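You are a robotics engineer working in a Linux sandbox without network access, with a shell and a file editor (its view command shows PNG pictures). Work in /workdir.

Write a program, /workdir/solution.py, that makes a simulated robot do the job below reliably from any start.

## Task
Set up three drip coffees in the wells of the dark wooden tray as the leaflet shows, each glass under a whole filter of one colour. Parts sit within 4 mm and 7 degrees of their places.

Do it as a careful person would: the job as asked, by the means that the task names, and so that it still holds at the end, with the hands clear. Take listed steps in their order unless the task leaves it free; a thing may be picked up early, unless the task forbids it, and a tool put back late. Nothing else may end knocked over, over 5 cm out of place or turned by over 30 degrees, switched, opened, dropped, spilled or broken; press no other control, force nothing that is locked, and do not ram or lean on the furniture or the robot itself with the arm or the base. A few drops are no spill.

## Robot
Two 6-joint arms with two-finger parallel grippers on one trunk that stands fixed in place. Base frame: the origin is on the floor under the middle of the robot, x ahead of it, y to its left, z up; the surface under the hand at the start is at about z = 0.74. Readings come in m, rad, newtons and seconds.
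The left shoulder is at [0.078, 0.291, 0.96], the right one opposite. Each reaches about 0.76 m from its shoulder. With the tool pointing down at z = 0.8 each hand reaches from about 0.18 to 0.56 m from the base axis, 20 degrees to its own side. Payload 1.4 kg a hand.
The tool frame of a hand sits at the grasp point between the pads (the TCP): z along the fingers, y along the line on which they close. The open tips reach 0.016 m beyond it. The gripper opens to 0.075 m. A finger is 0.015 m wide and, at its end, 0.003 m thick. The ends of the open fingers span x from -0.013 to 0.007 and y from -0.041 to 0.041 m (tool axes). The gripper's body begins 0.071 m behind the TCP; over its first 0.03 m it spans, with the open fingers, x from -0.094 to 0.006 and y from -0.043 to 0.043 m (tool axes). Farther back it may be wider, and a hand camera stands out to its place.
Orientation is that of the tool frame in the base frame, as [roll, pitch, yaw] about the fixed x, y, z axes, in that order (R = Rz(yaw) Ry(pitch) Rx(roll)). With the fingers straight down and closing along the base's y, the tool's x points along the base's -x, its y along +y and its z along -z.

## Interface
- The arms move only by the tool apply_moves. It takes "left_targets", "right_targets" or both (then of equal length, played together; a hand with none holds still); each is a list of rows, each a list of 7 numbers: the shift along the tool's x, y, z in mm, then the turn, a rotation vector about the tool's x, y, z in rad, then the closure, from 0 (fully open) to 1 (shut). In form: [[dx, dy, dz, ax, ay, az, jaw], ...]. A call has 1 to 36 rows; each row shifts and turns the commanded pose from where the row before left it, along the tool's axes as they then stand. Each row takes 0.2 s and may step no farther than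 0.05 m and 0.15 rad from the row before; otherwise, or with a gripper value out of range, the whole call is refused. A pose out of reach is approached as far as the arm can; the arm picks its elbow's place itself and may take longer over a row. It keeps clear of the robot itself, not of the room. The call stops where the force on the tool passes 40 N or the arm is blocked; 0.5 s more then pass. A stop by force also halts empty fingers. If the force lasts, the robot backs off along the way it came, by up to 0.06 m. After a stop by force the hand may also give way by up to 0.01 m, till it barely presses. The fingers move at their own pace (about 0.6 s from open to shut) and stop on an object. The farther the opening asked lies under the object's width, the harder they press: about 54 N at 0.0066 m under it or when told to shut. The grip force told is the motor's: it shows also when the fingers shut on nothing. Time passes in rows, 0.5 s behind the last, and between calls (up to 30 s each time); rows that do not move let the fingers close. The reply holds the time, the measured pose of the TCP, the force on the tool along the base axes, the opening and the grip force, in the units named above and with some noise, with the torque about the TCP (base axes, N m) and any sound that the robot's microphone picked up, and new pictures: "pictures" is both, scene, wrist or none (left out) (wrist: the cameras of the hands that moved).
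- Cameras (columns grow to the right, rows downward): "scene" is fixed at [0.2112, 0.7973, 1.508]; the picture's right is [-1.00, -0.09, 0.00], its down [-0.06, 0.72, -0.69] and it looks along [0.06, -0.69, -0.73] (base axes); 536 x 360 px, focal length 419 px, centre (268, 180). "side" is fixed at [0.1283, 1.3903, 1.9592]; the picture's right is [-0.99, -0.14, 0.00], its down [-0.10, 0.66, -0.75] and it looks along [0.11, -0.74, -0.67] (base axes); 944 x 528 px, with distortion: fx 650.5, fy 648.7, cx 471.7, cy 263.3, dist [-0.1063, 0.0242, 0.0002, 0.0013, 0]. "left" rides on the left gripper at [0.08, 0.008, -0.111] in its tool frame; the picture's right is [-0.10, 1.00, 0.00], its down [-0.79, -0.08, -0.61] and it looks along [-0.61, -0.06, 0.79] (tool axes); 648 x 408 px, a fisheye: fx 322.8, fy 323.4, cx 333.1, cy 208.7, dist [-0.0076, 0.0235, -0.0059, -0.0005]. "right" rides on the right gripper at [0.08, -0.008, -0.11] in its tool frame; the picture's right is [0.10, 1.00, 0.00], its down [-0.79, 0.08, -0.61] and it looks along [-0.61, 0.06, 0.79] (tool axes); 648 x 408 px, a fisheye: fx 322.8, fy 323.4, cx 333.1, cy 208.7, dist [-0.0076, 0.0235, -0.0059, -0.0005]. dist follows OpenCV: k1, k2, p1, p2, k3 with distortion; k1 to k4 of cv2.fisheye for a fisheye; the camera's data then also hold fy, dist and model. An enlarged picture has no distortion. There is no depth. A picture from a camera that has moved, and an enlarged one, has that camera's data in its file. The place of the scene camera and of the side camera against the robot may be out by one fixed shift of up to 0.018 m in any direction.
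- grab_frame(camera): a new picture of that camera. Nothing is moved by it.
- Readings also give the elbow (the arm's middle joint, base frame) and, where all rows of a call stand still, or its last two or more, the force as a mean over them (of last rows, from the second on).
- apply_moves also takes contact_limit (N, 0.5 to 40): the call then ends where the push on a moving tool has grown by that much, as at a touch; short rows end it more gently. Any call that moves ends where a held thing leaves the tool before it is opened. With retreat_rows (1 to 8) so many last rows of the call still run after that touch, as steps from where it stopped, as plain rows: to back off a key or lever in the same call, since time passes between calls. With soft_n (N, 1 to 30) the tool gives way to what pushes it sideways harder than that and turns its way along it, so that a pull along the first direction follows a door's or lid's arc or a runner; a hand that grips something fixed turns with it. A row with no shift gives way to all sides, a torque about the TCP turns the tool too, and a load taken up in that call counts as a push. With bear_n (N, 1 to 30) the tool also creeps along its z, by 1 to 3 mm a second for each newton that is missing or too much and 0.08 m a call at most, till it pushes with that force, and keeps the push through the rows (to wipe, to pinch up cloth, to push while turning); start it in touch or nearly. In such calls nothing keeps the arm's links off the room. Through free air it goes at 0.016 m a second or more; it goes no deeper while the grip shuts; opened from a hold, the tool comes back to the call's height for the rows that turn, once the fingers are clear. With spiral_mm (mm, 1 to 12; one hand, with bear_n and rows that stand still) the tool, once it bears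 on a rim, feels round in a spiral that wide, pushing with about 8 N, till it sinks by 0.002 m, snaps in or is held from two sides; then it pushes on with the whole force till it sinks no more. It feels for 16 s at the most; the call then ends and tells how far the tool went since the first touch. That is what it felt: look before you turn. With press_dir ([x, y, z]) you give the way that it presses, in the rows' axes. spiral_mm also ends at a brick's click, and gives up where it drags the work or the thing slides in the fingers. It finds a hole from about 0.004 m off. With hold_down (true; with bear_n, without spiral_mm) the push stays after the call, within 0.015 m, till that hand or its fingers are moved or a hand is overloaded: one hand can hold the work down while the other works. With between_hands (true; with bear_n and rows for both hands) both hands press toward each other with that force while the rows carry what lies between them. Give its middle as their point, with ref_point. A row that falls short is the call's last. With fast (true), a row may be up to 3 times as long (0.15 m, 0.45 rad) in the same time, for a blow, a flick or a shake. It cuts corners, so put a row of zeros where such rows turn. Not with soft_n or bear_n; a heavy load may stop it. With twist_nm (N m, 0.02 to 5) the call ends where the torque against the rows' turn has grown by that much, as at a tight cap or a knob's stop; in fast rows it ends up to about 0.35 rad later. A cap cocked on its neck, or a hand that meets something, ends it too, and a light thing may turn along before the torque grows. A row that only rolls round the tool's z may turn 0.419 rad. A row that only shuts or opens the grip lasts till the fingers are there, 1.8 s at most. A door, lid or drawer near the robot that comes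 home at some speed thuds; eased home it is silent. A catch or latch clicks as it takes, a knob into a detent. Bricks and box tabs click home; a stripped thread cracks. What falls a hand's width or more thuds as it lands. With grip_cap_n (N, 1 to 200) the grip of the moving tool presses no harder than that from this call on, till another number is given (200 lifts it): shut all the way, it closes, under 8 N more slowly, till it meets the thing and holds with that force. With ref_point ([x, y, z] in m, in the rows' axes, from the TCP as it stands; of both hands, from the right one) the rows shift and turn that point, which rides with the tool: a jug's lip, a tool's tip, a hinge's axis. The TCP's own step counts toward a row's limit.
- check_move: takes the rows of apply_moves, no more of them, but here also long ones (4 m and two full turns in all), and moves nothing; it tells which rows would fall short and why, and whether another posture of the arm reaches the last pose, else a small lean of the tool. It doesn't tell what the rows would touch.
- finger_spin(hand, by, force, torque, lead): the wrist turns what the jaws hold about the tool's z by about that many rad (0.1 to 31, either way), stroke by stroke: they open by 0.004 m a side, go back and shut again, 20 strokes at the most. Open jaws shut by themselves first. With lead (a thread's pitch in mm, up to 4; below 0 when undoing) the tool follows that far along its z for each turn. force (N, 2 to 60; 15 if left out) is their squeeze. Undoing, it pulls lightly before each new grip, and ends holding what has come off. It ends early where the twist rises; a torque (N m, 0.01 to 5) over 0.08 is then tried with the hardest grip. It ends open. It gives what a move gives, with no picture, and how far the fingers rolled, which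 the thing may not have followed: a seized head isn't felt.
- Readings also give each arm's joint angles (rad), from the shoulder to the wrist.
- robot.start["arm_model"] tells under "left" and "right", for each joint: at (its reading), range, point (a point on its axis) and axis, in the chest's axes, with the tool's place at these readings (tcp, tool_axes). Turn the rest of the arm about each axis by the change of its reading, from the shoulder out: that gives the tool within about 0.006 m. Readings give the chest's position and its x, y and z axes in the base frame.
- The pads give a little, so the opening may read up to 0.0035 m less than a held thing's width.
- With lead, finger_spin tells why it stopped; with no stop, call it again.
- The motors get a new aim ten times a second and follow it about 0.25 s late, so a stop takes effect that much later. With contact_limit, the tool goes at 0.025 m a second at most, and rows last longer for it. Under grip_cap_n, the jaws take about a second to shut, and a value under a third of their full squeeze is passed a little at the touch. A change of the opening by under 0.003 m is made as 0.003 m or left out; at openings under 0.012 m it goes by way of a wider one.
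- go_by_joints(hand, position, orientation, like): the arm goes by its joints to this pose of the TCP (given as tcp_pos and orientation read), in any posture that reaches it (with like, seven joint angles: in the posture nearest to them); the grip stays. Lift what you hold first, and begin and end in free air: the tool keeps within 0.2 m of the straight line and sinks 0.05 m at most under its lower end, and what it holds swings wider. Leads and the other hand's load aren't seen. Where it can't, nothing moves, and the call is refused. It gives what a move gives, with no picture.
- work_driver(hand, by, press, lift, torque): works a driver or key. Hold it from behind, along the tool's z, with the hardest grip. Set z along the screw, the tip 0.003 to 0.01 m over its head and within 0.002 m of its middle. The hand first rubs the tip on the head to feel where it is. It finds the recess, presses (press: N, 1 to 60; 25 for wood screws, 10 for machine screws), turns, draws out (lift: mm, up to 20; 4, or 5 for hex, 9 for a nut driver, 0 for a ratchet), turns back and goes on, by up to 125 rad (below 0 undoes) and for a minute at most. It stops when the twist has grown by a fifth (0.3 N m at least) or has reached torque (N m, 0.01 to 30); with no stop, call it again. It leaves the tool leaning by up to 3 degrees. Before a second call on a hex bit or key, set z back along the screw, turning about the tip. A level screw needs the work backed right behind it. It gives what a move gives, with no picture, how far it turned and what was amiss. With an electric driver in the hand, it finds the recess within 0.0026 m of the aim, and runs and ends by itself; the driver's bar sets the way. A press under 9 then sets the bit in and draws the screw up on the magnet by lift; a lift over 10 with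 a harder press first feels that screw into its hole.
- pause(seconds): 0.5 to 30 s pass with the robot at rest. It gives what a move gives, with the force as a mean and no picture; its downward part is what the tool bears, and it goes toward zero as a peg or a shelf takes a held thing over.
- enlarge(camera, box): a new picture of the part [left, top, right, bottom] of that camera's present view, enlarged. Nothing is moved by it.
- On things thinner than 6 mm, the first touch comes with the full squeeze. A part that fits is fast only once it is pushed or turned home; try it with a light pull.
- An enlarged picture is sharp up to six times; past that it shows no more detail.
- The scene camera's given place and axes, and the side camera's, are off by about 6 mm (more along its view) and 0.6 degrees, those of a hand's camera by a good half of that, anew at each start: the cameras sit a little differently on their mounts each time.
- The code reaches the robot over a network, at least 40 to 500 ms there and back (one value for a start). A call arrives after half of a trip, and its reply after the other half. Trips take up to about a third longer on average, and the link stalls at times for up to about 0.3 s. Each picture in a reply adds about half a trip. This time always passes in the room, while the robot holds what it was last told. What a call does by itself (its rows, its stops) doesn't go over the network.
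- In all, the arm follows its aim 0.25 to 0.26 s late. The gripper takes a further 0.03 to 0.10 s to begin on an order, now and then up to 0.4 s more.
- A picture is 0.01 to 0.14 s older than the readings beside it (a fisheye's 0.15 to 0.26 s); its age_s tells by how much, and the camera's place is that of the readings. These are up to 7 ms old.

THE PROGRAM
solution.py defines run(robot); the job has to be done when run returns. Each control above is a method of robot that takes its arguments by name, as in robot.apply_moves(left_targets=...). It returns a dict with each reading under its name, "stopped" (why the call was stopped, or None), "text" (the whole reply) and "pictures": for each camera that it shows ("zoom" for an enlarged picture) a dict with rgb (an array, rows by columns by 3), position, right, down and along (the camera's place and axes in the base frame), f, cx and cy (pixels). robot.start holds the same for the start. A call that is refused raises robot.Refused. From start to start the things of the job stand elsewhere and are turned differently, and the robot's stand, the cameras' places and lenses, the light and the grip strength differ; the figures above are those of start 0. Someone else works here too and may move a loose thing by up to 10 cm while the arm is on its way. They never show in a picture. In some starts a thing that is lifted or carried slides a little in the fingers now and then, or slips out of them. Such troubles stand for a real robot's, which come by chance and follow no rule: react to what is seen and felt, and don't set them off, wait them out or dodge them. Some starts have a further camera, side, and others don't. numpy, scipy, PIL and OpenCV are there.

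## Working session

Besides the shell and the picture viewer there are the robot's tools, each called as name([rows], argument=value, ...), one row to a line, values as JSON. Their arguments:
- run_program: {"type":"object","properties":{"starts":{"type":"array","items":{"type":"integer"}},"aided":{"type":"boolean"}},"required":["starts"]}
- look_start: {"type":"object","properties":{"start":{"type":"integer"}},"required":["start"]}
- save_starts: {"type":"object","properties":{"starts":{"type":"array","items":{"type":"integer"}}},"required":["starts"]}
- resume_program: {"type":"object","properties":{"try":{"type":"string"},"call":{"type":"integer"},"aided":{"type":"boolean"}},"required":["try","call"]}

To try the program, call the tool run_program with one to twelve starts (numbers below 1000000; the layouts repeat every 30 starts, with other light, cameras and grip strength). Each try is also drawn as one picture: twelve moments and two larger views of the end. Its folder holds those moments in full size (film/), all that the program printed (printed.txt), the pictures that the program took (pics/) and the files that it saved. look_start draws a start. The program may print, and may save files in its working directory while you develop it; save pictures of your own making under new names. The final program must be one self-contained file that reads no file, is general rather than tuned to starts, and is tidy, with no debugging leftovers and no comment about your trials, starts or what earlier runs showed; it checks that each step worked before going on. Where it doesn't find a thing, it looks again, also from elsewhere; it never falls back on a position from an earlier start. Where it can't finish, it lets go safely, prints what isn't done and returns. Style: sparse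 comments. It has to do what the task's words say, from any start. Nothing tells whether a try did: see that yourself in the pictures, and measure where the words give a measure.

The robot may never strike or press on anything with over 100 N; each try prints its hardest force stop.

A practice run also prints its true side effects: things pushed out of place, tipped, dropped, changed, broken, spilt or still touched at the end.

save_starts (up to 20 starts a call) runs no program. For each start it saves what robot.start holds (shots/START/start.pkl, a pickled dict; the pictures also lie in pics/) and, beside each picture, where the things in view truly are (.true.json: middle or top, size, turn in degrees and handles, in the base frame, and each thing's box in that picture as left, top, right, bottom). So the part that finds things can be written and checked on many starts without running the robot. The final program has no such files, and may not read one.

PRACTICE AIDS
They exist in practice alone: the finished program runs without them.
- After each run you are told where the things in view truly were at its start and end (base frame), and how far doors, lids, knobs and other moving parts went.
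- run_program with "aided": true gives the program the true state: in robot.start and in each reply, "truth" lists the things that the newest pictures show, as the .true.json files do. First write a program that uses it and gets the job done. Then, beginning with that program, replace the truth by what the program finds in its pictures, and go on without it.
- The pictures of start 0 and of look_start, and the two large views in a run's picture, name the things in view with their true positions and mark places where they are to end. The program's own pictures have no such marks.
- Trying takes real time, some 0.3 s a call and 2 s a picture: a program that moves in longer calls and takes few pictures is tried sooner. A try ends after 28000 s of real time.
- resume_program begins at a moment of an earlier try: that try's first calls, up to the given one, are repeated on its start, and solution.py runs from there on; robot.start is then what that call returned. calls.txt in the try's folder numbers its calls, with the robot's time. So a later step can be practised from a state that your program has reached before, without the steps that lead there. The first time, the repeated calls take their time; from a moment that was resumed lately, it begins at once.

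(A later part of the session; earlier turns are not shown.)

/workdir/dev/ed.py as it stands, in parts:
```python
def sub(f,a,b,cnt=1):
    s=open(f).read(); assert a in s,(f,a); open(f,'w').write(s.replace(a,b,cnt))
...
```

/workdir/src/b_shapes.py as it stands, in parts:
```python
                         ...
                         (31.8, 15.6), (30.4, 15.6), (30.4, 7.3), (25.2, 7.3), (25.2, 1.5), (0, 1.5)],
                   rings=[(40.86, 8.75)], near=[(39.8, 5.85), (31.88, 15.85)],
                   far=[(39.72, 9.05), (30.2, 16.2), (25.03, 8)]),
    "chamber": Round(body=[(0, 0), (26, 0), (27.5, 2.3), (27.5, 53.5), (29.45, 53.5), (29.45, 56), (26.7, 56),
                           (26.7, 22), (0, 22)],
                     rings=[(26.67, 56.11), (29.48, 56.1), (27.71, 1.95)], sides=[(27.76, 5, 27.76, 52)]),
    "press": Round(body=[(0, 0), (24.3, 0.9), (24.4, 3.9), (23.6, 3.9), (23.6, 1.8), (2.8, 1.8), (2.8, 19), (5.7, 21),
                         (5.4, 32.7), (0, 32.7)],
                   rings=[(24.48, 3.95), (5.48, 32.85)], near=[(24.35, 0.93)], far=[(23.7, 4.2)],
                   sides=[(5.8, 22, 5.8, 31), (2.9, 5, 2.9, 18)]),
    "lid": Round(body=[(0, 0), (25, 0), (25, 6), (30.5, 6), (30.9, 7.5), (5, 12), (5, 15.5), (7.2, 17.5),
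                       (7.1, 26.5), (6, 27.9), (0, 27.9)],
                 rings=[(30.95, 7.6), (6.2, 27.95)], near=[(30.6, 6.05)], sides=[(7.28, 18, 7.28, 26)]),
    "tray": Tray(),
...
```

```bash
cd /workdir; cat src/f_plan.py; cat dev/harness.py; cat build.sh
```

```text
# ---------------------------------------------------------------- where a hand fits

@dataclass
class Handling:
    """Heights are over the part's own foot."""
    opening: float  # to go over it
    width: float  # as read while it is held
    tips: float  # height of the fingertips
    touch: float  # where the pads bear, over the fingertips
    seat: float  # over the foot of what it rests on
    depth: float  # how far it sinks into that


HANDLING = {kind: Handling(*np.array(sizes) * MM) for kind, sizes in {
    "glass": (75, 60.5, 57, 14, 11, 7),
    "plate": (75, 64, 10.5, 3.5, 72, 6),
    "chamber": (75, 57, 36, 13, 7.6, 8),
    "press": (36, 11, 21, 7, 22, 34),
    "lid": (38, 14, 15, 7, 49.8, 6)}.items()}
CORNERS = np.array([(6.5, 0, -20), (6.5, 0, 16), (-4.15, 0, 15.9), (-27, 0, -10)]) * MM
PAD = join(line(a, b, 0.1 * MM) for a, b in zip(CORNERS, CORNERS[1:]))[0]
TILTS = np.linspace(-0.9, 1.2, 22)
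TURNS = np.linspace(-2.0, 2.0, 21)
TIP = np.array([1, 0, 16]) * MM
HOVER, DRAG = 0.035, 0.08
SPARE = 0.007  # nearer than this to its full stretch an arm cannot be steered


def tip_height(tcp, R):
    return tcp[..., 2] + (R[..., 2, :] @ CORNERS.T).min(-1)


def grasp_at(kind, pose, heading, tilt):
    """The tool's place and axes that put the part's axis through the middle of the pads."""
    handling, R = HANDLING[kind], tool_rot(heading, tilt)
    ahead, _, up = np.moveaxis(tool_rot(0.0, tilt) @ PAD.T, -2, 0)
    lowest = up.min(-1, keepdims=True)
    ahead = np.where(up < lowest + handling.touch, ahead, np.nan)
    middle = (np.nanmin(ahead, -1, keepdims=True) + np.nanmax(ahead, -1, keepdims=True)) / 2
    tcp, R = pose.out(UP * (handling.tips - lowest) - np.cross(R[..., 1], UP) * middle), pose.R @ R
    return tcp + UP * np.maximum(TABLE + min(handling.tips, 0.022) - tip_height(tcp, R), 0)[..., None], R


def hand_points(opening):
    """Points on the fingers, and on the rest of the hand, in the tool frame."""
    gap = opening / 2 / MM
    fingers = [(x, side * y, z) for z, thick in ((16, 3), (2, 5.5), (-12, 8), (-30, 16)) for side in (1, -1)
               for x in (7, 0.45 * z - 6, 0.9 * z - 19) for y in (gap, gap + thick)]
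    rest = [(x, side * y, -52) for x in (7, -25, -60, -94) for y in (gap, gap + 24) for side in (1, -1)]
    rest += [(x, y, z) for x in (7, -44, -94) for y in (-45, 0, 45) for z in (-71, -101)]
    rest += [(x, y, z) for x, z in ((40, -125), (72, -125), (86, -142), (102, -129), (89, -111)) for y in (-20, 0, 20)]
    rest += [(x, y, z) for x in (-9, -130) for y in (-32, 0, 32) for z in (-136, -170, -205, -240)]
    return np.array(fingers) * MM, np.array(rest) * MM


def clearance(points, posts):
    """The least distance of each set of points from the posts (x, y, radius, top) and the robot's stand."""
    aside = np.hypot(points[..., :1] - posts[:, 0], points[..., 1:2] - posts[:, 1]) - posts[:, 2]
    nearest = outside(aside, points[..., 2:] - posts[:, 3]).min(-1, initial=1.0)
    return np.minimum(nearest, Stand.distance(points)).min(-1)


def berth(arm, angles):
    """How far the hand is, at each set of angles, from where the robot halts it to spare its own body."""
    tool = arm.chain.pose(angles)
    points = tool.p[:, None] + np.vstack(hand_points(Arm.WIDEST)) @ tool.R.transpose(0, 2, 1)
    shoulder = flat(points - arm.chain.base) - np.interp(points[..., 2], [0.98, 1.02], [0.066, 0.056])
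    return np.minimum(Stand.distance(points), shoulder).min(1) - 0.002


def veiled(arm, kind, pose, tcp, R):
    """What share of a part the beam hides from the hand's camera at these tool poses."""
    rim = pose.out(ring(*np.array(MARKS[kind][0]) * MM, 12)[0])
    return Stand.hides(rim, (tcp + R @ arm.mount.p)[..., None, :]).mean(-1)


def hand_costs(arm, tcp, R, opening, posts, beside, rise, ease, wall):
    """How awkward these tool poses are for reach and room; the fingers only mind the posts `beside`."""
    cost = 0 * tcp[..., 0]
    for z, least, weight in ((rise, 0.0, 0.5), (0.0, SPARE, 2.0)):
        angles, spare = arm.solve(tcp + UP * z, R)
        free = (angles > arm.chain.low + 0.06).all(-1) & (angles < arm.chain.high - 0.06).all(-1)
        cost += np.where(free & (spare > least), weight * np.maximum(1 - spare / ease, 0) ** 2, np.inf)
    ok = np.isfinite(cost)
    if not ok.any():
        return cost
    fingers, rest = (tcp[ok][:, None] + points @ R[ok].transpose(0, 2, 1) for points in hand_points(opening))
    room = np.min([clearance(fingers, beside), clearance(rest, posts), rest[..., 2].min(-1) - TABLE,
                   (wall + 0.25 * (rest[..., 2] - TABLE) - rest[..., 0]).min(-1), berth(arm, angles[ok])], axis=0)
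    cost[ok] += np.where(room > 0.003, 4 * np.maximum(1 - room / 0.022, 0) ** 2, np.inf)
    return cost


@dataclass
class Move:
    cost: float
    part: Part = None
    arm: Arm = None
    tilt: float = 0.0
    pick: float = 0.0  # headings
    place: float = 0.0
    slot: int = None  # the coffee that it goes to, or else
    spot: np.ndarray = None  # a place on the table
    reach: Pose = None  # for a part that is only dragged nearer: the tool's axes, and its place from the part


class Planner:
    FAIR = 4.0

    def __init__(self, world, arms):
        self.world, self.arms = world, arms
        self.stacks = [[], [], []]
        self.tried = []  # (arm, place, heading): a second try had better come from another side
        self.shunned = []  # spots of the table where a part would not go down
        footprints = [part.pose.out(ring(0.012, 0, 8)[0]) for part in world.standing()]
        self.ground = ConvexHull(np.vstack(footprints)[:, :2]).equations
        plates = np.array([part.pose.p for part in world.standing() if part.pose.p[2] > TABLE + RAIL - 0.002])
        along = unit(plates[plates[:, 0].argmax()] - plates[plates[:, 0].argmin()]) if len(plates) else None
        self.rail = [[*(p + along * step)[:2], 0.024, TABLE + RAIL]
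                     for p in plates for step in np.linspace(-0.06, 0.06, 5)]

    def bearer(self, slot, kind):
        """What this part of a coffee rests on, once that is in place."""
        below = [self.world.tray] + self.stacks[slot]
        level = KINDS.index(kind) - (kind == "lid")
        return below[level] if level < len(below) else None

    def seat(self, slot, kind):
        """Where the foot of this part of a coffee belongs: on its bearer, and drawn toward the well's axis."""
        well = self.world.tray.pose.out(np.array([(1 - slot) * Tray.pitch, 0, 0]))
        bearer = self.bearer(slot, kind)
        if bearer is self.world.tray:
            base = well
        else:
            base = bearer.pose.p if bearer else self.seat(slot, KINDS[KINDS.index(kind) - 1 - (kind == "lid")])
        return base + np.r_[np.clip(0.5 * (well - base)[:2], -0.0007, 0.0007), HANDLING[kind].seat]

    def posts(self, *without, built=0, loose=True):
        """All that stands about; `built` adds so many layers of the coffees ahead of time."""
        tray = self.world.tray.pose
        posts = [[*tray.out(np.array([x, y, 0]))[:2], 0.036, TABLE + Tray.height]
                 for x in np.linspace(-0.155, 0.155, 7) for y in (-0.028, 0.028)] + self.rail
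        posts += [post(kind, upright(self.seat(slot, kind))) for slot in range(3) for kind in KINDS[:built]]
        posts += [post(part.kind, part.pose) for part in self.world.parts if part.standing and part not in without
                  and (part.slot is not None or loose and KINDS.index(part.kind) >= built - 1)]
        return np.array(posts)

    def wall(self, x, radius, bottom):
        """How far out the hand may go at table height: the leaflet may rise just behind a far part."""
        return x + radius + 0.025 if x > self.world.tray.pose.p[0] + 0.08 and bottom < TABLE + 0.01 else 1.0

    def costs(self, arm, kind, pose, posts, picking):
        """For each tilt, the least cost of holding a part at this pose, and the heading that has it."""
        handling, p, axis = HANDLING[kind], pose.p, pose.R[:, 2]
        x, _, radius, _ = post(kind, pose)
        swing, bottom = arm.chain.swing(p), p[2] - SHAPES[kind].radius * flat(axis)
        fine = not picking and p[2] > TABLE + 0.005
        headings = swing + TURNS if lean(axis) < 0.2 else azimuth(axis) + np.linspace(0, 2 * np.pi, 36, endpoint=False)
        tcp, R = grasp_at(kind, pose, headings[None], TILTS[:, None])
        turn = azimuth(np.cross(R[..., 1], UP) @ rot(UP * swing))
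        cost = np.where(np.abs(R[..., 2, 1]) < 0.21, 0.4 * turn ** 2 + 20 * R[..., 2, 1] ** 2, np.inf)
        cost += 1.5 * picking * veiled(arm, kind, pose, tcp + UP * 0.025, R)
        cost += hand_costs(arm, tcp, R, handling.opening if picking else min(handling.width + 0.013, Arm.WIDEST),
                           posts, posts[(flat(posts - np.r_[p, 0]) > 0.015) & (posts[:, 3] > bottom + 0.006)],
                           HOVER + handling.depth * (p[2] > TABLE + 0.05), 0.065 if fine else 0.035,
                           self.wall(x, radius, bottom))
        for other, place, heading in self.tried:
            if other is arm and flat(place - p) < 0.015 and abs(place[2] - p[2]) < 0.005:
                cost += 1.5 * (np.cos(headings - heading) > 0.9)
        bias = (TILTS - 0.3) ** 2 * (10 if fine else 3 * axis[2])
        return cost.min(1) + np.where(fine & (np.abs(TILTS - 0.4) > 0.35), np.inf, bias), headings[cost.argmin(1)]

    def between(self, part, start, end, posts, **goal):
        best = Move(np.inf)
        for arm in self.arms:
            if max(flat(start.p - arm.chain.base), flat(end - arm.chain.base)) < 0.76:
                pick, picks = self.costs(arm, part.kind, start, posts, True)
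                place, places = self.costs(arm, part.kind, upright(end), posts, False)
                k = np.argmin(pick + place)
                if pick[k] + place[k] < best.cost:
                    best = Move(pick[k] + place[k], part, arm, TILTS[k], picks[k], places[k], **goal)
        return best

    def direct(self, part, slot):
        return self.between(part, part.pose, self.seat(slot, part.kind), self.posts(part), slot=slot)

    def spots(self, radius, posts, near, count):
        """Free spots of the table, close to these points and apart from each other; and how cramped they are."""
        spots = np.mgrid[0.24:self.world.tray.pose.p[0] + 0.08:0.015, -0.55:0.55:0.015, TABLE:1].reshape(3, -1).T
        spots = spots[(spots[:, :2] @ self.ground[:, :2].T + self.ground[:, 2] < 0).all(1)]
        room = clearance(spots[:, None] - UP, posts) - radius
        cramped = 4 * np.maximum(1 - room / 0.04, 0) ** 2
        free = np.all([room > 0.012] + [flat(spots - spot) > 0.08 for spot in self.shunned], axis=0)
        order, chosen = np.argsort(cramped + sum(flat(spots - p) for p in near)), []
        for k in order[free[order]]:
            if len(chosen) < count and all(flat(spots[k] - other) > 0.035 for other, _ in chosen):
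                chosen.append((spots[k], cramped[k]))
        return chosen

    def aside(self, part, slot):
        """A move to a free spot of the table from where the part can reach its coffee when its turn comes."""
        now, later = self.posts(part), self.posts(part, built=KINDS.index(part.kind) + 1)
        start, seat, best = part.pose, self.seat(slot, part.kind), Move(np.inf)
        for spot, cramped in self.spots(part.shape.radius, self.posts(), (start.p, seat, seat), 40):
            move = self.between(part, start, spot, now, spot=spot)
            move.cost += cramped
            if move.cost < best.cost:
                move.cost += self.between(part, upright(spot), seat, later).cost
                best = min(best, move, key=lambda move: move.cost)
        return best

    def set_down(self, move):
        """A free spot of the table for a part that is already in the hand."""
        posts, k, options = self.posts(), np.argmin(np.abs(TILTS - move.tilt)), [move]
        for spot, cramped in self.spots(move.part.shape.radius, posts, [move.arm.tool.p], 60):
            costs, headings = self.costs(move.arm, move.part.kind, upright(spot), posts, False)
            options.append(replace(move, cost=costs[k] + cramped, place=headings[k], slot=None, spot=spot))
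        return min(options[1:] or options, key=lambda move: move.cost)

    def slots_for(self, part):
        if part.kind != "glass":
            return [COLOURS.index(part.colour)]
        return [slot for slot in range(3) if not self.stacks[slot]]

    def pick_cost(self, part, posts):
        return min(self.costs(arm, part.kind, part.pose, posts, True)[0].min() for arm in self.arms)

    def draw_in(self, part):
        """A move that hooks the shut fingers, laid on their side, over the knob of a part too far to be grasped."""
        arm = min(self.arms, key=lambda arm: flat(part.pose.p - arm.chain.base))
        if part.kind not in ("press", "lid") or flat(part.pose.p - arm.chain.base) < 0.66:
            return Move(np.inf)
        heading, out, posts = arm.chain.swing(part.pose.p), arm.chain.outward(part.pose.p), self.posts(part)
        R = np.vstack([tool_rot(heading, np.linspace(0.8, 1.3, 21)) @ rot(UP * roll) for roll in (-1.57, 1.57)])
        offset = out * 0.011 + UP * part.shape.height - R @ TIP
        cost = 4 * flat(R[..., 2]) + sum(hand_costs(arm, part.pose.p + offset - out * way, R, 0.0, posts, posts, HOVER,
                                                    0.02, 1.0) for way in (0.0, DRAG))
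        k = cost.argmin()
        return Move(cost[k], part, arm, reach=Pose(offset[k], R[k]))

    def movable(self, but):
        return [part for part in self.world.parts
                if part.standing and part.slot is None and part is not but and part.tries < 3]

    def make_room(self, part):
        """A move that takes away a neighbour which keeps the hands from a part."""
        for other in self.movable(part):
            if flat(other.pose.p - part.pose.p) < 0.2 and self.pick_cost(part, self.posts(part, other)) < np.inf:
                move = self.aside(other, self.slots_for(other)[0])
                if move.part:
                    return move
        return Move(np.inf)

    def choose(self, tasks):
        """The next move for these (part, slot) pairs; it first saves any part that would be walled in."""
        move = min((self.direct(*task) for task in tasks), key=lambda move: move.cost)
        if move.cost > self.FAIR:
            relay = min((self.aside(*task) for task in tasks), key=lambda move: move.cost)
            if relay.cost + 1.5 < move.cost:
                return relay
        if move.part is None:
            stuck = [part for part, _ in tasks if self.pick_cost(part, self.posts(part)) == np.inf]
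            helps = (way(part) for part in stuck for way in (self.make_room, self.draw_in))
            return next((move for move in helps if move.cost < np.inf), move)
        fixed = self.posts(loose=False)
        after = np.vstack([fixed, post(move.part.kind, upright(self.seat(move.slot, move.part.kind)))])
        for part in self.movable(move.part):
            cost = self.pick_cost(part, after)
            if cost > self.FAIR and cost > self.pick_cost(part, fixed) + 1.5:
                rescue = self.aside(part, self.slots_for(part)[0])
                if rescue.cost < cost + 2:
                    return rescue
        return move


# ---- dev harness (not part of the program)
import pickle, time, traceback
LOG=open('log.txt','w',buffering=1); SHOTS=[]; TR={}; ROWS=[]
np.set_printoptions(precision=1,suppress=True,linewidth=200,floatmode='fixed')
def log(*a): _print('%4d %5.0f'%(Spy.n,Spy.t),*a,file=LOG)
class Spy:
    n=0; t=0; truth=[]
    def __init__(s,r): s.r=r; s.start=r.start; s.Refused=r.Refused
    def __getattr__(s,k):
        def f(**a):
            rep=getattr(s.r,k)(**a); Spy.n+=1; Spy.t=rep.get('time_s',Spy.t); Spy.last=rep
            if k=='enlarge': Spy.truth=rep.get('truth') or []
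            if rep.get('stopped'): log('STOPPED',rep['stopped'])
            for l in rep['text'].split('\n'):
                if 'out of reach' in l: log('SHORT',l[:150])
                if 'sound' in l.lower() or 'hear' in l.lower(): log('SOUND',l)
            return rep
        return f
def true_of(part,p):
    c=[t for t in Spy.truth if t['name'].split()[-1]==part.kind and t['name'].split()[0] in('coffee',part.colour)]
    if not c: return None
    t=min(c,key=lambda t:flat(np.array(t['centre'])-p)); return np.array([*t['centre'][:2],t['foot_top_z'][0]]),t['tilt']
def wrap(cls,name,before=None,after=None):
    f=getattr(cls,name)
    def g(*a,**k):
        n=Spy.n
        if before: before(*a,**k)
        r=f(*a,**k)
        if after: g.calls=Spy.n-n; after(r,g.calls,*a,**k)
        return r
    setattr(cls,name,g)
def a_digest(r,n,W,shot,search=False,skip=None):
    view,conf=r; arm=shot.arm
    SHOTS.append(dict(n=getattr(shot,'n',Spy.n),pic={k:v for k,v in shot.picture.items() if k!='rgb'},cam=(view.camera.p,view.camera.R),mount=(arm.mount.p,arm.mount.R),op=shot.opening,hand=arm.name,angles=shot.angles,search=search,
        parts=[(p.kind,p.colour,p.pose.p,p.pose.R,p in conf,p.slot) for p in W.standing()],load=arm.load and (arm.load.kind,arm.load.colour,arm.grip.p,arm.grip.R),truth=Spy.truth))
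    log('  look',len(SHOTS)-1,arm.name[0],'f%d'%view.f,' '.join(p.colour[0]+p.kind[:2] for p in conf))
wrap(World,'digest',after=a_digest)
def a_track(r,n,W,view,shot,part,slack=None):
    if slack or np.linalg.norm(part.pose.p-view.camera.p)<.24 and Job.on: log('     fit',part.colour[0]+part.kind[:2],r and 'q%.2f s%.2f d%s lean%.1f'%(r.quality,r.share,(r.pose.p-part.pose.p)*1e3,np.degrees(lean(r.pose.R[:,2]))))
Job.on=False
wrap(World,'track',after=a_track)
def b_pick(J,m): Job.on=True; log('PICK',m.part,m.arm.name,'tilt %.1f cost %.1f'%(m.tilt,m.cost),'slot',m.slot,'spot',m.spot)
wrap(Job,'pick',before=b_pick,after=lambda r,n,J,m:log(' picked',bool(m.arm.load),'open %.1f'%(m.arm.opening*1e3)))
wrap(Job,'lower',after=lambda r,n,J,arm,goal,point,h,lee:log('  lower',r,n,'off',(arm.tool.out(point)-goal.out(point))*1e3,'turn',np.degrees(rotvec(arm.tool.R@goal.R.T)),'spare %.0f'%(1e3*arm.solve(goal.p,goal.R)[1]),'F',np.array(Spy.last.get(arm.name+'_wrist_force',0.))))
def a_grip(r,n,J,shot):
    arm=shot.arm; w=arm.tool@arm.grip; log('     grip',r and 'q%.2f'%r.quality,arm.grip.p*1e3,'lean %.1f'%np.degrees(lean(w.R[:,2])),'axis',np.degrees(arm.grip.R[:2,2]))
wrap(Job,'check_grip',after=a_grip)
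def a_place(r,n,J,m):
    t=true_of(m.part,m.part.pose.p); s=''
    if m.arm.load: return log(' KEPT HOLD')
    if t and m.slot is not None:
        b=J.planner.bearer(m.slot,m.part.kind)
        if b is not J.world.tray: u=true_of(b,b.pose.p); s='true rel %s est rel %s'%(u and (t[0]-u[0])*1e3,(m.part.pose.p-b.pose.p)*1e3)
    log(' placed',m.part,'truth',t and (t[0]*1e3,t[1]),s)
wrap(Job,'place',after=a_place)
wrap(Job,'inspect',after=lambda r,n,J,arm,p:(not r or n>2 and arm) and log(' INSPECT',p,r,n,'askew' if p.askew else ''))
wrap(Job,'hunt',before=lambda J,ps:ps and log('HUNT',*ps),after=lambda r,n,J,ps:ps and log(' hunted',n,*[(str(p),p.sure,p.pose.p*1e3) for p in ps]))
wrap(Job,'recover',before=lambda J:log('RECOVER'))
_print=print
def print(*a,**k):
    _print(*a,**k)
    if not k: log('PRINT',*a)
wrap(Arm,'shoot',after=lambda r,n,a,around=None:setattr(r,'n',Spy.n))
wrap(Arm,'calibrate',after=lambda r,n,a:log('calibrate',a.name,r,a.mount.p*1e3))
def a_survey(r,n,J):
    for a in J.arms: e=J.belief.x[a.index]; log(a.name,'dq',np.degrees(e[:6]),'tool',e[6:9]*1e3,np.degrees(e[9:12]),'base',e[12:15]*1e3)
    log('unsure',*J.world.unsure())
wrap(Job,'survey',after=a_survey)
def verdict(robot):
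    T=robot.grab_frame(camera='scene').get('truth') or []
    tray=[t for t in T if 'tray' in t['name']]
    if not tray: return 'no truth'
    a=np.radians(tray[0]['yaw'])%np.pi; bad=[]; worst=0
    for slot,c in enumerate(COLOURS):
        w=np.array(tray[0]['centre'][:2])+(1-slot)*.115*np.array([np.cos(a),np.sin(a)])
        for k,z in zip(KINDS,(.751,.823,.831,.853,.881)):
            c_=[t for t in T if t['name'].split()[-1]==k and t['name'].split()[0] in('coffee',c)]
            if not c_: bad.append(c+' '+k+' unseen'); continue
            t=min(c_,key=lambda t:flat(np.array(t['centre'][:2])-w)); d=flat(np.array(t['centre'][:2])-w); worst=max(worst,d)
            if d>.0039 or t['tilt']>3 or abs(t['foot_top_z'][0]-z)>.0025: bad.append('%s %s d%.0f t%d z%.3f'%(c,k,d*1e3,t['tilt'],t['foot_top_z'][0]))
    return 'VERDICT %s worst %.1f'%(bad[:4] or 'ok',worst*1e3)
_run=run
def run(robot):
    t=time.time()
    try: _run(Spy(robot))
    except Exception: log(traceback.format_exc()); print('CRASH',traceback.format_exc()[-400:])
    print(verdict(robot))
    pickle.dump((SHOTS,ROWS),open('shots.pkl','wb')); print('calls',Spy.n,'sim',Spy.t,'real %.0f'%(time.time()-t))
def a_top(r,n,W,view,shot,part):
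    if part.sighted:
        t=true_of(part,part.pose.p); log(' TOPPLED?',part,part.pose.out(part.shape.middle)*1e3,'az %.0f lean %.0f merit %.2f'%(np.degrees(azimuth(part.pose.R[:,2])),np.degrees(lean(part.pose.R[:,2])),part.merit),'true',t and (t[0][:2]*1e3,t[1]))
wrap(World,'search_toppled',after=a_top)
wrap(Job,'draw_in',before=lambda J,m:log('DRAW IN',m.part,m.arm.name,m.cost,m.reach.p*1e3,m.reach.R[2]))
#!/bin/sh
cd /workdir; cat src/*.py > solution.py
[ "$1" = dev ] && cat dev/harness.py >> solution.py
[ -n "$2" ] && cat dev/$2.py >> solution.py
python3 -c "import ast;ast.parse(open('solution.py').read())" && wc -l solution.py
```

```bash
cd /workdir/dev; cat edgecal.py; echo ------; cat edgefit.py; echo ------; cat bias5.py; echo -----; cat bias4.py; echo ----; cat bias3.py; echo ----; cat bias2.py; cat ed.py; cat lib.py; ls ../runs | tail
```

```text
from lib import *
import multiprocessing as mp, collections
cv2.setNumThreads(1)
Z=dict(glass=.751,plate=.823,chamber=.8306,press=.8526,lid=.8804,tray=.74)
HALF=dict(glass=.039,plate=.008,chamber=.028,press=.0165,lid=.014)
def outline(v,shape,pose):
    eye=pose.into(v.camera.p); local,along=shape.edges(eye); sh=v.shows(pose.out(local)); local,along=local[sh],along[sh]
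    uv,normal,motion,_=v.outline(shape,pose); return local,along,eye,uv,normal,motion
def one(s):
    v=view_of(s); base=list(v.blockers)+[(Stand,upright([0,0,0]))]; objs=[]; offs=[]
    for k,c,p,R,ok,slot in s['parts']:
        T=[t for t in s['truth'] if t['name'].split()[-1]==k]
        if not T or R[2,2]<.9999: continue
        t=min(T,key=lambda t:flat(np.array(t['centre'])-p))
        if flat(np.array(t['centre'])-p)>.014 or t.get('tilt',0)>0: continue
        z=Z[k] if slot is not None or k=='tray' else round((p[2]-TABLE)/RAIL)*RAIL+TABLE
        q=np.r_[t['centre'][:2],z]; objs.append([k,slot,Pose(q,R),ok,False]); 
        if ok: offs.append(p-q)
    if len(offs)<2: return None
    if s['load']:
        k=s['load'][0]; held=s['tool']@Pose(*s['load'][2:]); T=[t for t in s['truth'] if t['name'].split()[-1]==k]
        t=min(T,key=lambda t:np.linalg.norm(np.array(t['centre'])-held.p)) if T else None
        if t and flat(np.array(t['centre'])-held.p)<.014 and t['tilt']<2 and lean(held.R[:,2])<.03: objs.append([k,-1,Pose(np.array(t['centre'])-held.R[:,2]*HALF[k],held.R),True,True])
        else: base.append((SHAPES[k],held))
    off=np.mean(offs,0)
    for o in objs: o[2].p=o[2].p+off
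    use=[o for o in objs if o[3]]; n=len(use); c0=v.camera.p.copy(); x=np.zeros(6+6*n)
    prior=np.r_[[.005]*3,[.02]*3,np.concatenate([[.0003,.0003,.0003,.015,.015,.005] if o[4] else [.0003,.0003,.0001,.0005,.0005,.005] for o in use])]
    P0=[o[2] for o in use]
    for sigma in (7,5,3.5,2.5,2,1.5,1.5):
        G=Pose(c0+x[:3]-rot(x[3:6])@c0,rot(x[3:6]))
        for i,o in enumerate(use): o[2]=G@P0[i].moved(x[6+6*i:12+6*i])
        rows=[]
        for i,o in enumerate(use):
            v.blockers=base+[(SHAPES[q[0]],q[2]) for q in objs if q is not o and flat(q[2].p-o[2].p)<.25]
            local,along,eye,uv,normal,motion=outline(v,SHAPES[o[0]],o[2])
            if len(uv)<5: continue
            gap,w=v.nearest_steps(uv,normal,sigma); J=np.zeros((len(uv),len(x)))
            J[:,:3]=motion[:,:3]; J[:,3:6]=np.cross(o[2].out(local)-c0,motion[:,:3]); J[:,6+6*i:12+6*i]=motion
            rad=unit(local*[1,1,0]); dr=(motion[:,:3]*(rad@o[2].R.T)).sum(1); dz=motion[:,2]
            cs=(rad[:,:2]*unit((eye-local)*[1,1,0])[:,:2]).sum(1)
            keys=[(o[0],)+(('all',) if o[0]=='tray' else ('side',round(flat(l)*1e3)//10 if o[0]!='press' else round(flat(l)*1e3)) if abs(a[2])>.5 else (round(flat(l)*1e3,2),round(l[2]*1e3,2))) for l,a,c in zip(local,along,cs)]
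            rows.append((J,gap,w*(1 if o[4] or flat(o[2].p-s['tool'].p)<.03 or o[0]=='tray' else .3),dr,dz,keys))
        if not rows: return None
        J,gap,w,dr,dz=(np.concatenate([r[k] for r in rows]) for k in range(5)); keys=sum([r[5] for r in rows],[])
        W=w/2.0**2; A=J.T@(J*W[:,None])+np.diag(prior**-2); step=np.linalg.solve(A,J.T@(W*gap)-x/prior**2); xl=x.copy(); x=x+step
    if w.mean()<.3: return None
    h=unit(np.cross(s['tool'].R[:,1],UP)); st={'held' if o[4] else o[0]:(x[6+6*i:9+6*i]@h*1e3,x[8+6*i]*1e3) for i,o in enumerate(use) if o[0]=='tray' or o[1] is not None and flat(o[2].p-s['tool'].p)<.03}
    return dict(st=st,J=J,gap=gap,W=W,dr=dr*1e-3,dz=dz*1e-3,keys=keys,x=xl,prior=prior,pitch=np.degrees(x[3:6]@v.camera.R[:,0]),top=max((KINDS.index(o[0]) for o in use if o[1] is not None and not o[4]),default=-1),load=s['load'] and s['load'][0])
if __name__=='__main__':
    S=[]
    for d in sorted(sum([glob.glob(f'/workdir/runs/{r}_*') for r in sys.argv[1:]],[])):
        S+=[s for s in load(d.split('/')[-1].replace('_start','.'))[0] if s['pic']['f']>600 and s['truth'] and s['file'] and sum(p[4] for p in s['parts'])>=2 and s['load']]
    print(len(S)); 
    with mp.Pool(2) as P: R=[r for r in P.imap(one,S,8) if r]
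    pickle.dump(R,open('/tmp/edgecal.pkl','wb')); print(len(R))
------
from lib import *
import collections
R=pickle.load(open('/tmp/edgecal.pkl','rb'))
D=collections.defaultdict(list)
for r in R: D[r['top'],r['load']].append(r['pitch'])
for k in sorted(D,key=str):
    if len(D[k])>8: print('top',k,len(D[k]),'pitch %.2f±%.2f'%(np.mean(D[k]),np.std(D[k])))
D=collections.defaultdict(list)
for r in R:
    for k,v in r['st'].items(): D[r['top'],str(r['load']),k].append(v)
for k in sorted(D):
    if len(D[k])>20: print(k,len(D[k]),np.mean(D[k],0),np.std(D[k],0))
keys=sorted({k for r in R for k in r['keys'] if k[0]!='tray'},key=str); I={k:i for i,k in enumerate(keys)}; m=2*len(keys)
A=np.zeros((m,m)); b=np.zeros(m); cnt=np.zeros(len(keys)); ws=np.zeros(len(keys))
for r in R:
    K=np.zeros((len(r['gap']),m))
    for j,k in enumerate(r['keys']):
        if k in I: K[j,2*I[k]]=r['dr'][j]; K[j,2*I[k]+1]=r['dz'][j]*(k[1]!='side'); cnt[I[k]]+=1; ws[I[k]]+=r['W'][j]*4
    J,W=r['J'],r['W']; N=J.T@(J*W[:,None])+np.diag(r['prior']**-2); C=J.T@(K*W[:,None]); g=J.T@(W*r['gap'])-r['x']/r['prior']**2
    A+=K.T@(K*W[:,None])-C.T@np.linalg.solve(N,C); b+=K.T@(W*r['gap'])-C.T@np.linalg.solve(N,g)
A+=np.eye(m)/.1**2; d=np.linalg.solve(A,b); sd=np.sqrt(np.diag(np.linalg.inv(A)))
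for k,i in I.items(): print(k,int(cnt[i]),'w%.2f'%(ws[i]/cnt[i]),'dr %.2f dz %.2f'%tuple(d[2*i:2*i+2]),'(%.2f %.2f)'%tuple(sd[2*i:2*i+2]))
------
from lib import *
import collections,re
M=collections.defaultdict(list)
for d in sorted(sum([glob.glob(f'/workdir/runs/{r}_*') for r in sys.argv[1:]],[])):
    S,_=pickle.load(open(d+'/shots.pkl','rb')); seq=[]
    for s in S:
        if s['pic']['f']<600 or not s['truth']: continue
        if s['load']: seq.append(s); continue
        if len(seq)==4 and seq[0]['load'][0]!='glass':
            k=seq[0]['load'][0]; bk={'plate':'glass','chamber':'plate','press':'chamber','lid':'chamber'}[k]; seq.append(s)
            tool=Pose(*seq[3]['cam'])@Pose(*seq[3]['mount']).inv(); h=unit(np.cross(tool.R[:,1],UP)); w=(tool@Pose(*seq[3]['load'][2:])).p; row=[]
            if w[2]<.8: seq=[]; continue
            for q in seq:
                g=lambda kind:min([np.array(t['centre']) for t in q['truth'] if t['name'].split()[-1]==kind]+[np.full(3,np.nan)],key=lambda c:np.nan_to_num(flat(c-w),nan=9))
                t=Pose(*q['cam'])@Pose(*q['mount']).inv(); eb=min([p[2] for p in q['parts'] if p[0]==bk],key=lambda c:flat(c-w))
                held=t@Pose(*q['load'][2:]) if q['load'] else None
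                if q is seq[0]: b0=g(bk); e0=eb
                row.append([(g(bk)-b0)@h*1e3,(g(k)-g(bk))@h*1e3,(held.out(SHAPES[k].middle)-eb)@h*1e3 if held else np.nan,(held.p-eb)@h*1e3 if held else np.nan,(g(k)[2]-g(bk)[2])*1e3,np.degrees(held.R[:,2]@h) if held else np.nan,(eb-e0)@h*1e3])
            M[k].append(row)
        seq=[]
print('bearer moved, true part-bearer, est mid-bearer, est foot-bearer, dz, est lean fwd, est bearer moved')
for k in M:
    a=np.array(M[k]); print(k,len(a))
    for i in range(5): print('  ',np.nanmean(a[:,i],0),np.nanstd(a[:,i],0))
-----
from lib import *
import collections,re
D=collections.defaultdict(list); M=collections.defaultdict(list)
for d in sorted(sum([glob.glob(f'/workdir/runs/{r}_*') for r in sys.argv[1:]],[])):
    S,_=pickle.load(open(d+'/shots.pkl','rb')); prev={}
    for s in S:
        if s['pic']['f']<600 or not s['truth']: continue
        tr=[t for t in s['truth'] if 'tray' in t['name']]
        if tr: tray=tr[0]
        tool=Pose(*s['cam'])@Pose(*s['mount']).inv(); a=np.radians(tray['yaw'])
        w=min([np.array(tray['centre'][:2])+k*.115*np.array([np.cos(a),np.sin(a)]) for k in(-1,0,1)],key=lambda w:flat(w-tool.p[:2]))
        if flat(w-tool.p[:2])>.03: continue
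        h=unit(np.cross(tool.R[:,1],UP))[:2]
        st=[(k,p) for k,c,p,R,ok,slot in s['parts'] if slot is not None and flat(p[:2]-w)<.03]
        et=[q for q in s['parts'] if q[0]=='tray'][0]; ew=min([(et[2]+k*.115*et[3][:,0])[:2] for k in(-1,0,1)],key=lambda q:flat(q-w))
        for k,p in st:
            T=[t for t in s['truth'] if t['name'].split()[-1]==k and flat(np.array(t['centre'][:2])-w)<.01]
            if not T: continue
            c=np.array(T[0]['centre'][:2]); key=(k,tuple(w.round(2)))
            if not s['load']: D[k,len(st)].append(np.r_[c-w,p[:2]-ew,h/1e3]*1e3)
            if key in prev: M[k,len(st),str(s['load'] and s['load'][0])].append(np.r_[(c-prev[key])*1e3,(c-prev[key])@h*1e3])
            prev[key]=c
for k in sorted(D,key=lambda k:(KINDS.index(k[0]),k[1])):
    a=np.array(D[k]); print(k,len(a),'true',a[:,:2].mean(0),a[:,:2].std(0),'est',a[:,2:4].mean(0),'heading',a[:,4:].mean(0))
for k in sorted(M,key=lambda k:(KINDS.index(k[0]),k[1])):
    a=np.array(M[k]); 
    if abs(a).sum()>5: print('moved',k,len(a),'sum',a.sum(0),'n',(abs(a[:,:2]).sum(1)>0).sum())
----
from lib import *
import collections
D=collections.defaultdict(list)
for d in sorted(sum([glob.glob(f'/workdir/runs/{r}_*') for r in sys.argv[1:]],[])):
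    try: S,_=pickle.load(open(d+'/shots.pkl','rb'))
    except Exception: continue
    for s in S:
        if s['pic']['f']<600 or not s['truth']: continue
        cam=Pose(*s['cam']); tool=cam@Pose(*s['mount']).inv(); h=unit(np.cross(tool.R[:,1],UP))[:2]; sd=1 if s['hand']=='left' else -1
        Rh=np.array([h,[-h[1]*sd,h[0]*sd]]); st={}
        for k,c,p,R,ok,slot in s['parts']:
            T=[t for t in s['truth'] if t['name'].split()[-1]==k]
            if not T or (slot is None and k!='tray') or (k!='tray' and flat(p-tool.p)>.03): continue
            t=min(T,key=lambda t:flat(np.array(t['centre'])-p))
            if flat(np.array(t['centre'])-p)<.014: st[k]=(Rh@(p-t['centre'])[:2]*1e3,ok,(p[2]-t['foot_top_z'][0])*1e3,t.get('tilt',0))
        if 'glass' in st:
            top=max(KINDS.index(k) for k in st if k!='tray')
            for k in st:
                D[top,str(s['load'] and s['load'][0]),k].append(np.r_[st[k][0]-st['glass'][0],st[k][1:]])
            if s['load']:
                k=s['load'][0]; held=tool@Pose(*s['load'][2:]); T=[t for t in s['truth'] if t['name'].split()[-1]==k]
                if T:
                    c=held.out(SHAPES[k].middle); t=min(T,key=lambda t:np.linalg.norm(np.array(t['centre'])-c))
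                    if flat(c-t['centre'])<.014: D[top,k,'held'].append(np.r_[Rh@(c-t['centre'])[:2]*1e3-st['glass'][0],1,(c[2]-t['centre'][2])*1e3,t['tilt']])
for k in sorted(D):
    a=np.array(D[k])
    if len(a)>20 and k[2]!='glass': print(k,len(a),'est-true rel glass',a[:,:2].mean(0),a[:,:2].std(0),'seen %.2f dz %.2f tilt %.2f'%tuple(a[:,2:].mean(0)))
----
from lib import *
import re,collections
D=collections.defaultdict(list)
for d in sorted(sum([glob.glob(f'/workdir/runs/{r}_*') for r in sys.argv[1:]],[])):
    try: S,_=pickle.load(open(d+'/shots.pkl','rb'))
    except Exception: continue
    for l in open(d+'/log.txt'):
        m=re.match(r'\s*(\d+)\s+\d+\s+placed (\w+) (\w+) truth \(array\(\[(.*?)\]',l)
        if not m: continue
        n=int(m[1]); s=[s for s in S if s['n']<=n and s['load']][-1]; s2=[s for s in S if s['n']<=n][-1]
        tray=[t for s_ in S if s_['n']<=n for t in s_['truth'] if 'tray' in t['name']][-1]
        tool=Pose(*s['cam'])@Pose(*s['mount']).inv(); h=unit(np.cross(tool.R[:,1],UP))[:2]; sd=1 if s['hand']=='left' else -1
        Rh=np.array([h,[-h[1]*sd,h[0]*sd]]); p=np.array(m[4].split(','),float)[:2]
        a=np.radians(tray['yaw']); wells=[np.array(tray['centre'][:2])*1e3+k*115*np.array([np.cos(a),np.sin(a)]) for k in(-1,0,1)]
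        w=min(wells,key=lambda w:flat(w-p))
        if flat(w-p)>5: continue
        kind=m[3]; bk={'glass':None,'plate':'glass','chamber':'plate','press':'chamber','lid':'chamber'}[kind]
        tb=[np.array(t['centre'][:2])*1e3 for t in s['truth'] if t['name'].split()[-1]==bk]; tb=min(tb,key=lambda q:flat(q-w)) if tb else w
        if flat(tb-w)>5: continue
        et=[q for q in s['parts'] if q[0]=='tray'][0]; ew=min([(et[2]+k*.115*et[3][:,0])[:2]*1e3 for k in(-1,0,1)],key=lambda q:flat(q-w))
        eb=min([q[2][:2]*1e3 for q in s['parts'] if q[0]==bk],key=lambda q:flat(q-w)) if bk else ew
        held=(tool@Pose(*s['load'][2:])).p[:2]*1e3
        D[kind].append(np.r_[Rh@(p-w),Rh@(tb-w),Rh@(eb-ew),Rh@(held-eb),Rh@(p-tb)])
for k in KINDS:
    a=np.array(D[k]); f=lambda v:'%s±%s'%(v.mean(0),v.std(0))
    print(k,len(a),'\n   true part-well',f(a[:,:2]),' true bearer-well',f(a[:,2:4]),' est bearer-well',f(a[:,4:6]),'\n   est held-bearer',f(a[:,6:8]),' true part-bearer',f(a[:,8:]),' slope est/true bearer',[round(np.polyfit(a[:,4+i],a[:,2+i],1)[0],2) for i in(0,1)] if k!='glass' else '')
def sub(f,a,b,cnt=1):
    s=open(f).read(); assert a in s,(f,a); open(f,'w').write(s.replace(a,b,cnt))
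def cut(f,a,b,new):
    s=open(f).read(); i=s.index(a); j=s.index(b,i) if b else len(s); open(f,'w').write(s[:i]+new+s[j:])
A,B,C,D,E,F,G=['/workdir/src/'+n+'.py' for n in 'a_head b_shapes c_vision d_arm e_world f_plan g_job'.split()]
import sys,glob
sys.path.insert(0,'/workdir')
from tools import *
for _f in sorted(glob.glob('/workdir/src/*.py')): exec(compile(open(_f).read(),_f,'exec'))
np.set_printoptions(precision=2,suppress=True,linewidth=170)
def draw(v,objs,k=1,im=None,col=(0,255,0)):
    if im is None: im=cv2.resize(v.rgb[:,:,::-1].astype(np.uint8),None,fx=k,fy=k,interpolation=cv2.INTER_CUBIC)
    for s,p in objs:
        for u in v.outline(s,p)[0]: cv2.circle(im,tuple(map(int,(u+.5)*k*16-8)),12,col,-1,cv2.LINE_AA,4)
    return im
def load(run):
    f=glob.glob(f'/workdir/runs/{run}*/shots.pkl') if '_' in run else glob.glob('/workdir/runs/%s_start%s/shots.pkl'%tuple(run.split('.')))
    S,R=pickle.load(open(f[0],'rb'))
    d=f[0][:-9]; F=sorted(glob.glob(d+'pics/*_zoom.png'),key=lambda x:int(x.split('/')[-1].split('_')[0]))
    N=[int(l.split()[0]) for l in open(d+'calls.txt') if 'enlarge' in l]; M=dict(zip(N,F))
    for s in S: s['file']=M.get(s['n'])
    return S,R
def view_of(s):
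    v=View(dict(s['pic'],rgb=cv2.imread(s['file'])[:,:,::-1]),Pose(*s['cam'])); s['tool']=v.camera@Pose(*s['mount']).inv()
    v.blockers=[(Fingers(s['op']),s['tool'])]; return v
032_start224
032_start225
032_start226
032_start227
032_start228
032_start229
032_start230
032_start231
032_start232
032_start233
```

```bash
cd /workdir/dev; cp ../src/b_shapes.py /tmp/b_shapes_032.py; python3 - <<'E'
from ed import *
sub(B,"rings=[(30.95, 7.6), (6.2, 27.95)], near=[(30.6, 6.05)]","rings=[(31.07, 7.33), (6.07, 27.95)], near=[(30.74, 5.52)]")
sub(B,"(30.5, 6), (30.9, 7.5), (5, 12)","(30.5, 6), (30.9, 7.2), (5, 12)")
sub(B,"(7.1, 26.5), (6, 27.9), (0, 27.9)]","(7.1, 26.5), (5.9, 27.9), (0, 27.9)]")
sub(B,"rings=[(24.48, 3.95), (5.48, 32.85)], near=[(24.35, 0.93)], far=[(23.7, 4.2)]","rings=[(24.56, 3.72), (5.39, 32.75)], near=[(24.48, 0.62)], far=[(23.47, 4.37)]")
sub(B,"(24.3, 0.9), (24.4, 3.9), (23.6, 3.9), (23.6, 1.8)","(24.3, 0.7), (24.4, 3.6), (23.6, 3.6), (23.6, 1.8)")
sub(B,"(5.4, 32.7), (0, 32.7)]","(5.3, 32.6), (0, 32.6)]")
sub(B,"(29.48, 56.1), (27.71, 1.95)]","(29.54, 56.16), (27.79, 2.13)]")
sub(B,"rings=[(40.86, 8.75)], near=[(39.8, 5.85), (31.88, 15.85)]","rings=[(40.9, 9.06)], near=[(39.72, 5.95), (31.88, 16.02)]")
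sub(B,"far=[(39.72, 9.05), (30.2, 16.2), (25.03, 8)]","far=[(39.76, 9.22), (30.34, 16.02), (25.03, 8)]")
E
time (python3 edgecal.py 025 032 && python3 edgefit.py)
```

```text
1217
1217
top (-1, 'glass') 101 pitch -0.03±0.12
top (0, 'plate') 262 pitch -0.01±0.12
top (1, 'chamber') 233 pitch -0.04±0.20
top (1, 'plate') 19 pitch -0.02±0.07
top (2, 'chamber') 20 pitch -0.05±0.09
top (2, 'lid') 226 pitch -0.13±0.22
top (2, 'press') 308 pitch -0.09±0.16
top (4, 'lid') 30 pitch -0.12±0.19
(-1, 'glass', 'held') 83 [-0.03  0.05] [0.14 0.13]
(-1, 'glass', 'tray') 101 [ 0.02 -0.  ] [0.11 0.01]
(0, 'plate', 'glass') 252 [0.03 0.  ] [0.18 0.02]
(0, 'plate', 'held') 260 [0.01 0.03] [0.15 0.18]
(0, 'plate', 'tray') 254 [-0.05 -0.01] [0.13 0.01]
(1, 'chamber', 'held') 224 [ 0.02 -0.1 ] [0.25 0.24]
(1, 'chamber', 'plate') 232 [0.02 0.01] [0.24 0.03]
(1, 'chamber', 'tray') 205 [0.01 0.  ] [0.12 0.01]
(2, 'lid', 'chamber') 218 [-0.11  0.  ] [0.25 0.02]
(2, 'lid', 'held') 223 [-0.09 -0.06] [0.23 0.22]
(2, 'lid', 'plate') 223 [0.24 0.01] [0.39 0.03]
(2, 'lid', 'tray') 44 [-0.04 -0.  ] [0.13 0.01]
(2, 'press', 'chamber') 308 [-0.05  0.  ] [0.26 0.02]
(2, 'press', 'held') 262 [-0.03 -0.04] [0.2 0.2]
(2, 'press', 'plate') 285 [0.13 0.  ] [0.37 0.02]
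(2, 'press', 'tray') 147 [-0.01 -0.  ] [0.14 0.01]
(4, 'lid', 'chamber') 28 [-0.21 -0.01] [0.29 0.02]
(4, 'lid', 'held') 30 [-0.18 -0.11] [0.16 0.16]
(4, 'lid', 'plate') 30 [0.46 0.02] [0.4  0.02]
('chamber', 'side', 2) 33550 w0.71 dr 0.03 dz 0.00 (0.00 0.10)
('chamber', np.float64(26.67), np.float64(56.11)) 50147 w0.75 dr 0.02 dz 0.01 (0.00 0.02)
('chamber', np.float64(27.79), np.float64(2.13)) 21731 w0.72 dr 0.02 dz 0.02 (0.01 0.02)
('chamber', np.float64(29.54), np.float64(56.16)) 52135 w0.66 dr 0.01 dz -0.02 (0.00 0.02)
('glass', 'side', 2) 20930 w0.65 dr -0.00 dz 0.00 (0.01 0.10)
('glass', 'side', 3) 2731 w0.66 dr 0.06 dz 0.00 (0.01 0.10)
('glass', np.float64(22.9), np.float64(21.7)) 11462 w0.55 dr 0.00 dz -0.00 (0.02 0.03)
('glass', np.float64(25.7), np.float64(10.45)) 12196 w0.52 dr 0.13 dz 0.17 (0.02 0.04)
('glass', np.float64(26.05), np.float64(2.3)) 4910 w0.79 dr 0.02 dz 0.06 (0.02 0.04)
('glass', np.float64(28.26), np.float64(76.97)) 13853 w0.70 dr -0.01 dz 0.05 (0.01 0.02)
('glass', np.float64(30.38), np.float64(77.1)) 14105 w0.75 dr 0.04 dz 0.05 (0.01 0.02)
('lid', 'side', 0) 1197 w0.28 dr 0.02 dz 0.00 (0.04 0.10)
('lid', np.float64(30.74), np.float64(5.52)) 12695 w0.54 dr 0.14 dz 0.06 (0.01 0.03)
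('lid', np.float64(31.07), np.float64(7.33)) 26571 w0.58 dr 0.00 dz -0.02 (0.01 0.02)
('lid', np.float64(6.07), np.float64(27.95)) 5248 w0.54 dr -0.06 dz -0.01 (0.01 0.02)
('plate', np.float64(25.03), np.float64(8.0)) 11256 w0.76 dr 0.04 dz 0.02 (0.01 0.02)
('plate', np.float64(30.34), np.float64(16.02)) 19479 w0.78 dr 0.01 dz -0.03 (0.01 0.02)
('plate', np.float64(31.88), np.float64(16.02)) 38599 w0.60 dr -0.00 dz 0.03 (0.01 0.02)
('plate', np.float64(39.72), np.float64(5.95)) 24790 w0.64 dr 0.00 dz 0.03 (0.01 0.02)
('plate', np.float64(39.76), np.float64(9.22)) 26771 w0.68 dr -0.00 dz 0.04 (0.01 0.02)
('plate', np.float64(40.9), np.float64(9.06)) 84576 w0.69 dr 0.00 dz 0.03 (0.00 0.02)
('press', 'side', 3) 3506 w0.71 dr 0.03 dz 0.00 (0.01 0.10)
('press', 'side', 6) 597 w0.27 dr 0.02 dz 0.00 (0.05 0.10)
('press', np.float64(23.47), np.float64(4.37)) 6402 w0.63 dr -0.09 dz 0.08 (0.02 0.03)
('press', np.float64(24.48), np.float64(0.62)) 6559 w0.76 dr 0.00 dz -0.03 (0.02 0.03)
('press', np.float64(24.56), np.float64(3.72)) 14706 w0.63 dr 0.01 dz -0.03 (0.01 0.03)
('press', np.float64(5.39), np.float64(32.75)) 3473 w0.61 dr -0.02 dz -0.02 (0.01 0.03)
real	2m28.466s
user	4m45.635s
sys	0m4.040s
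```

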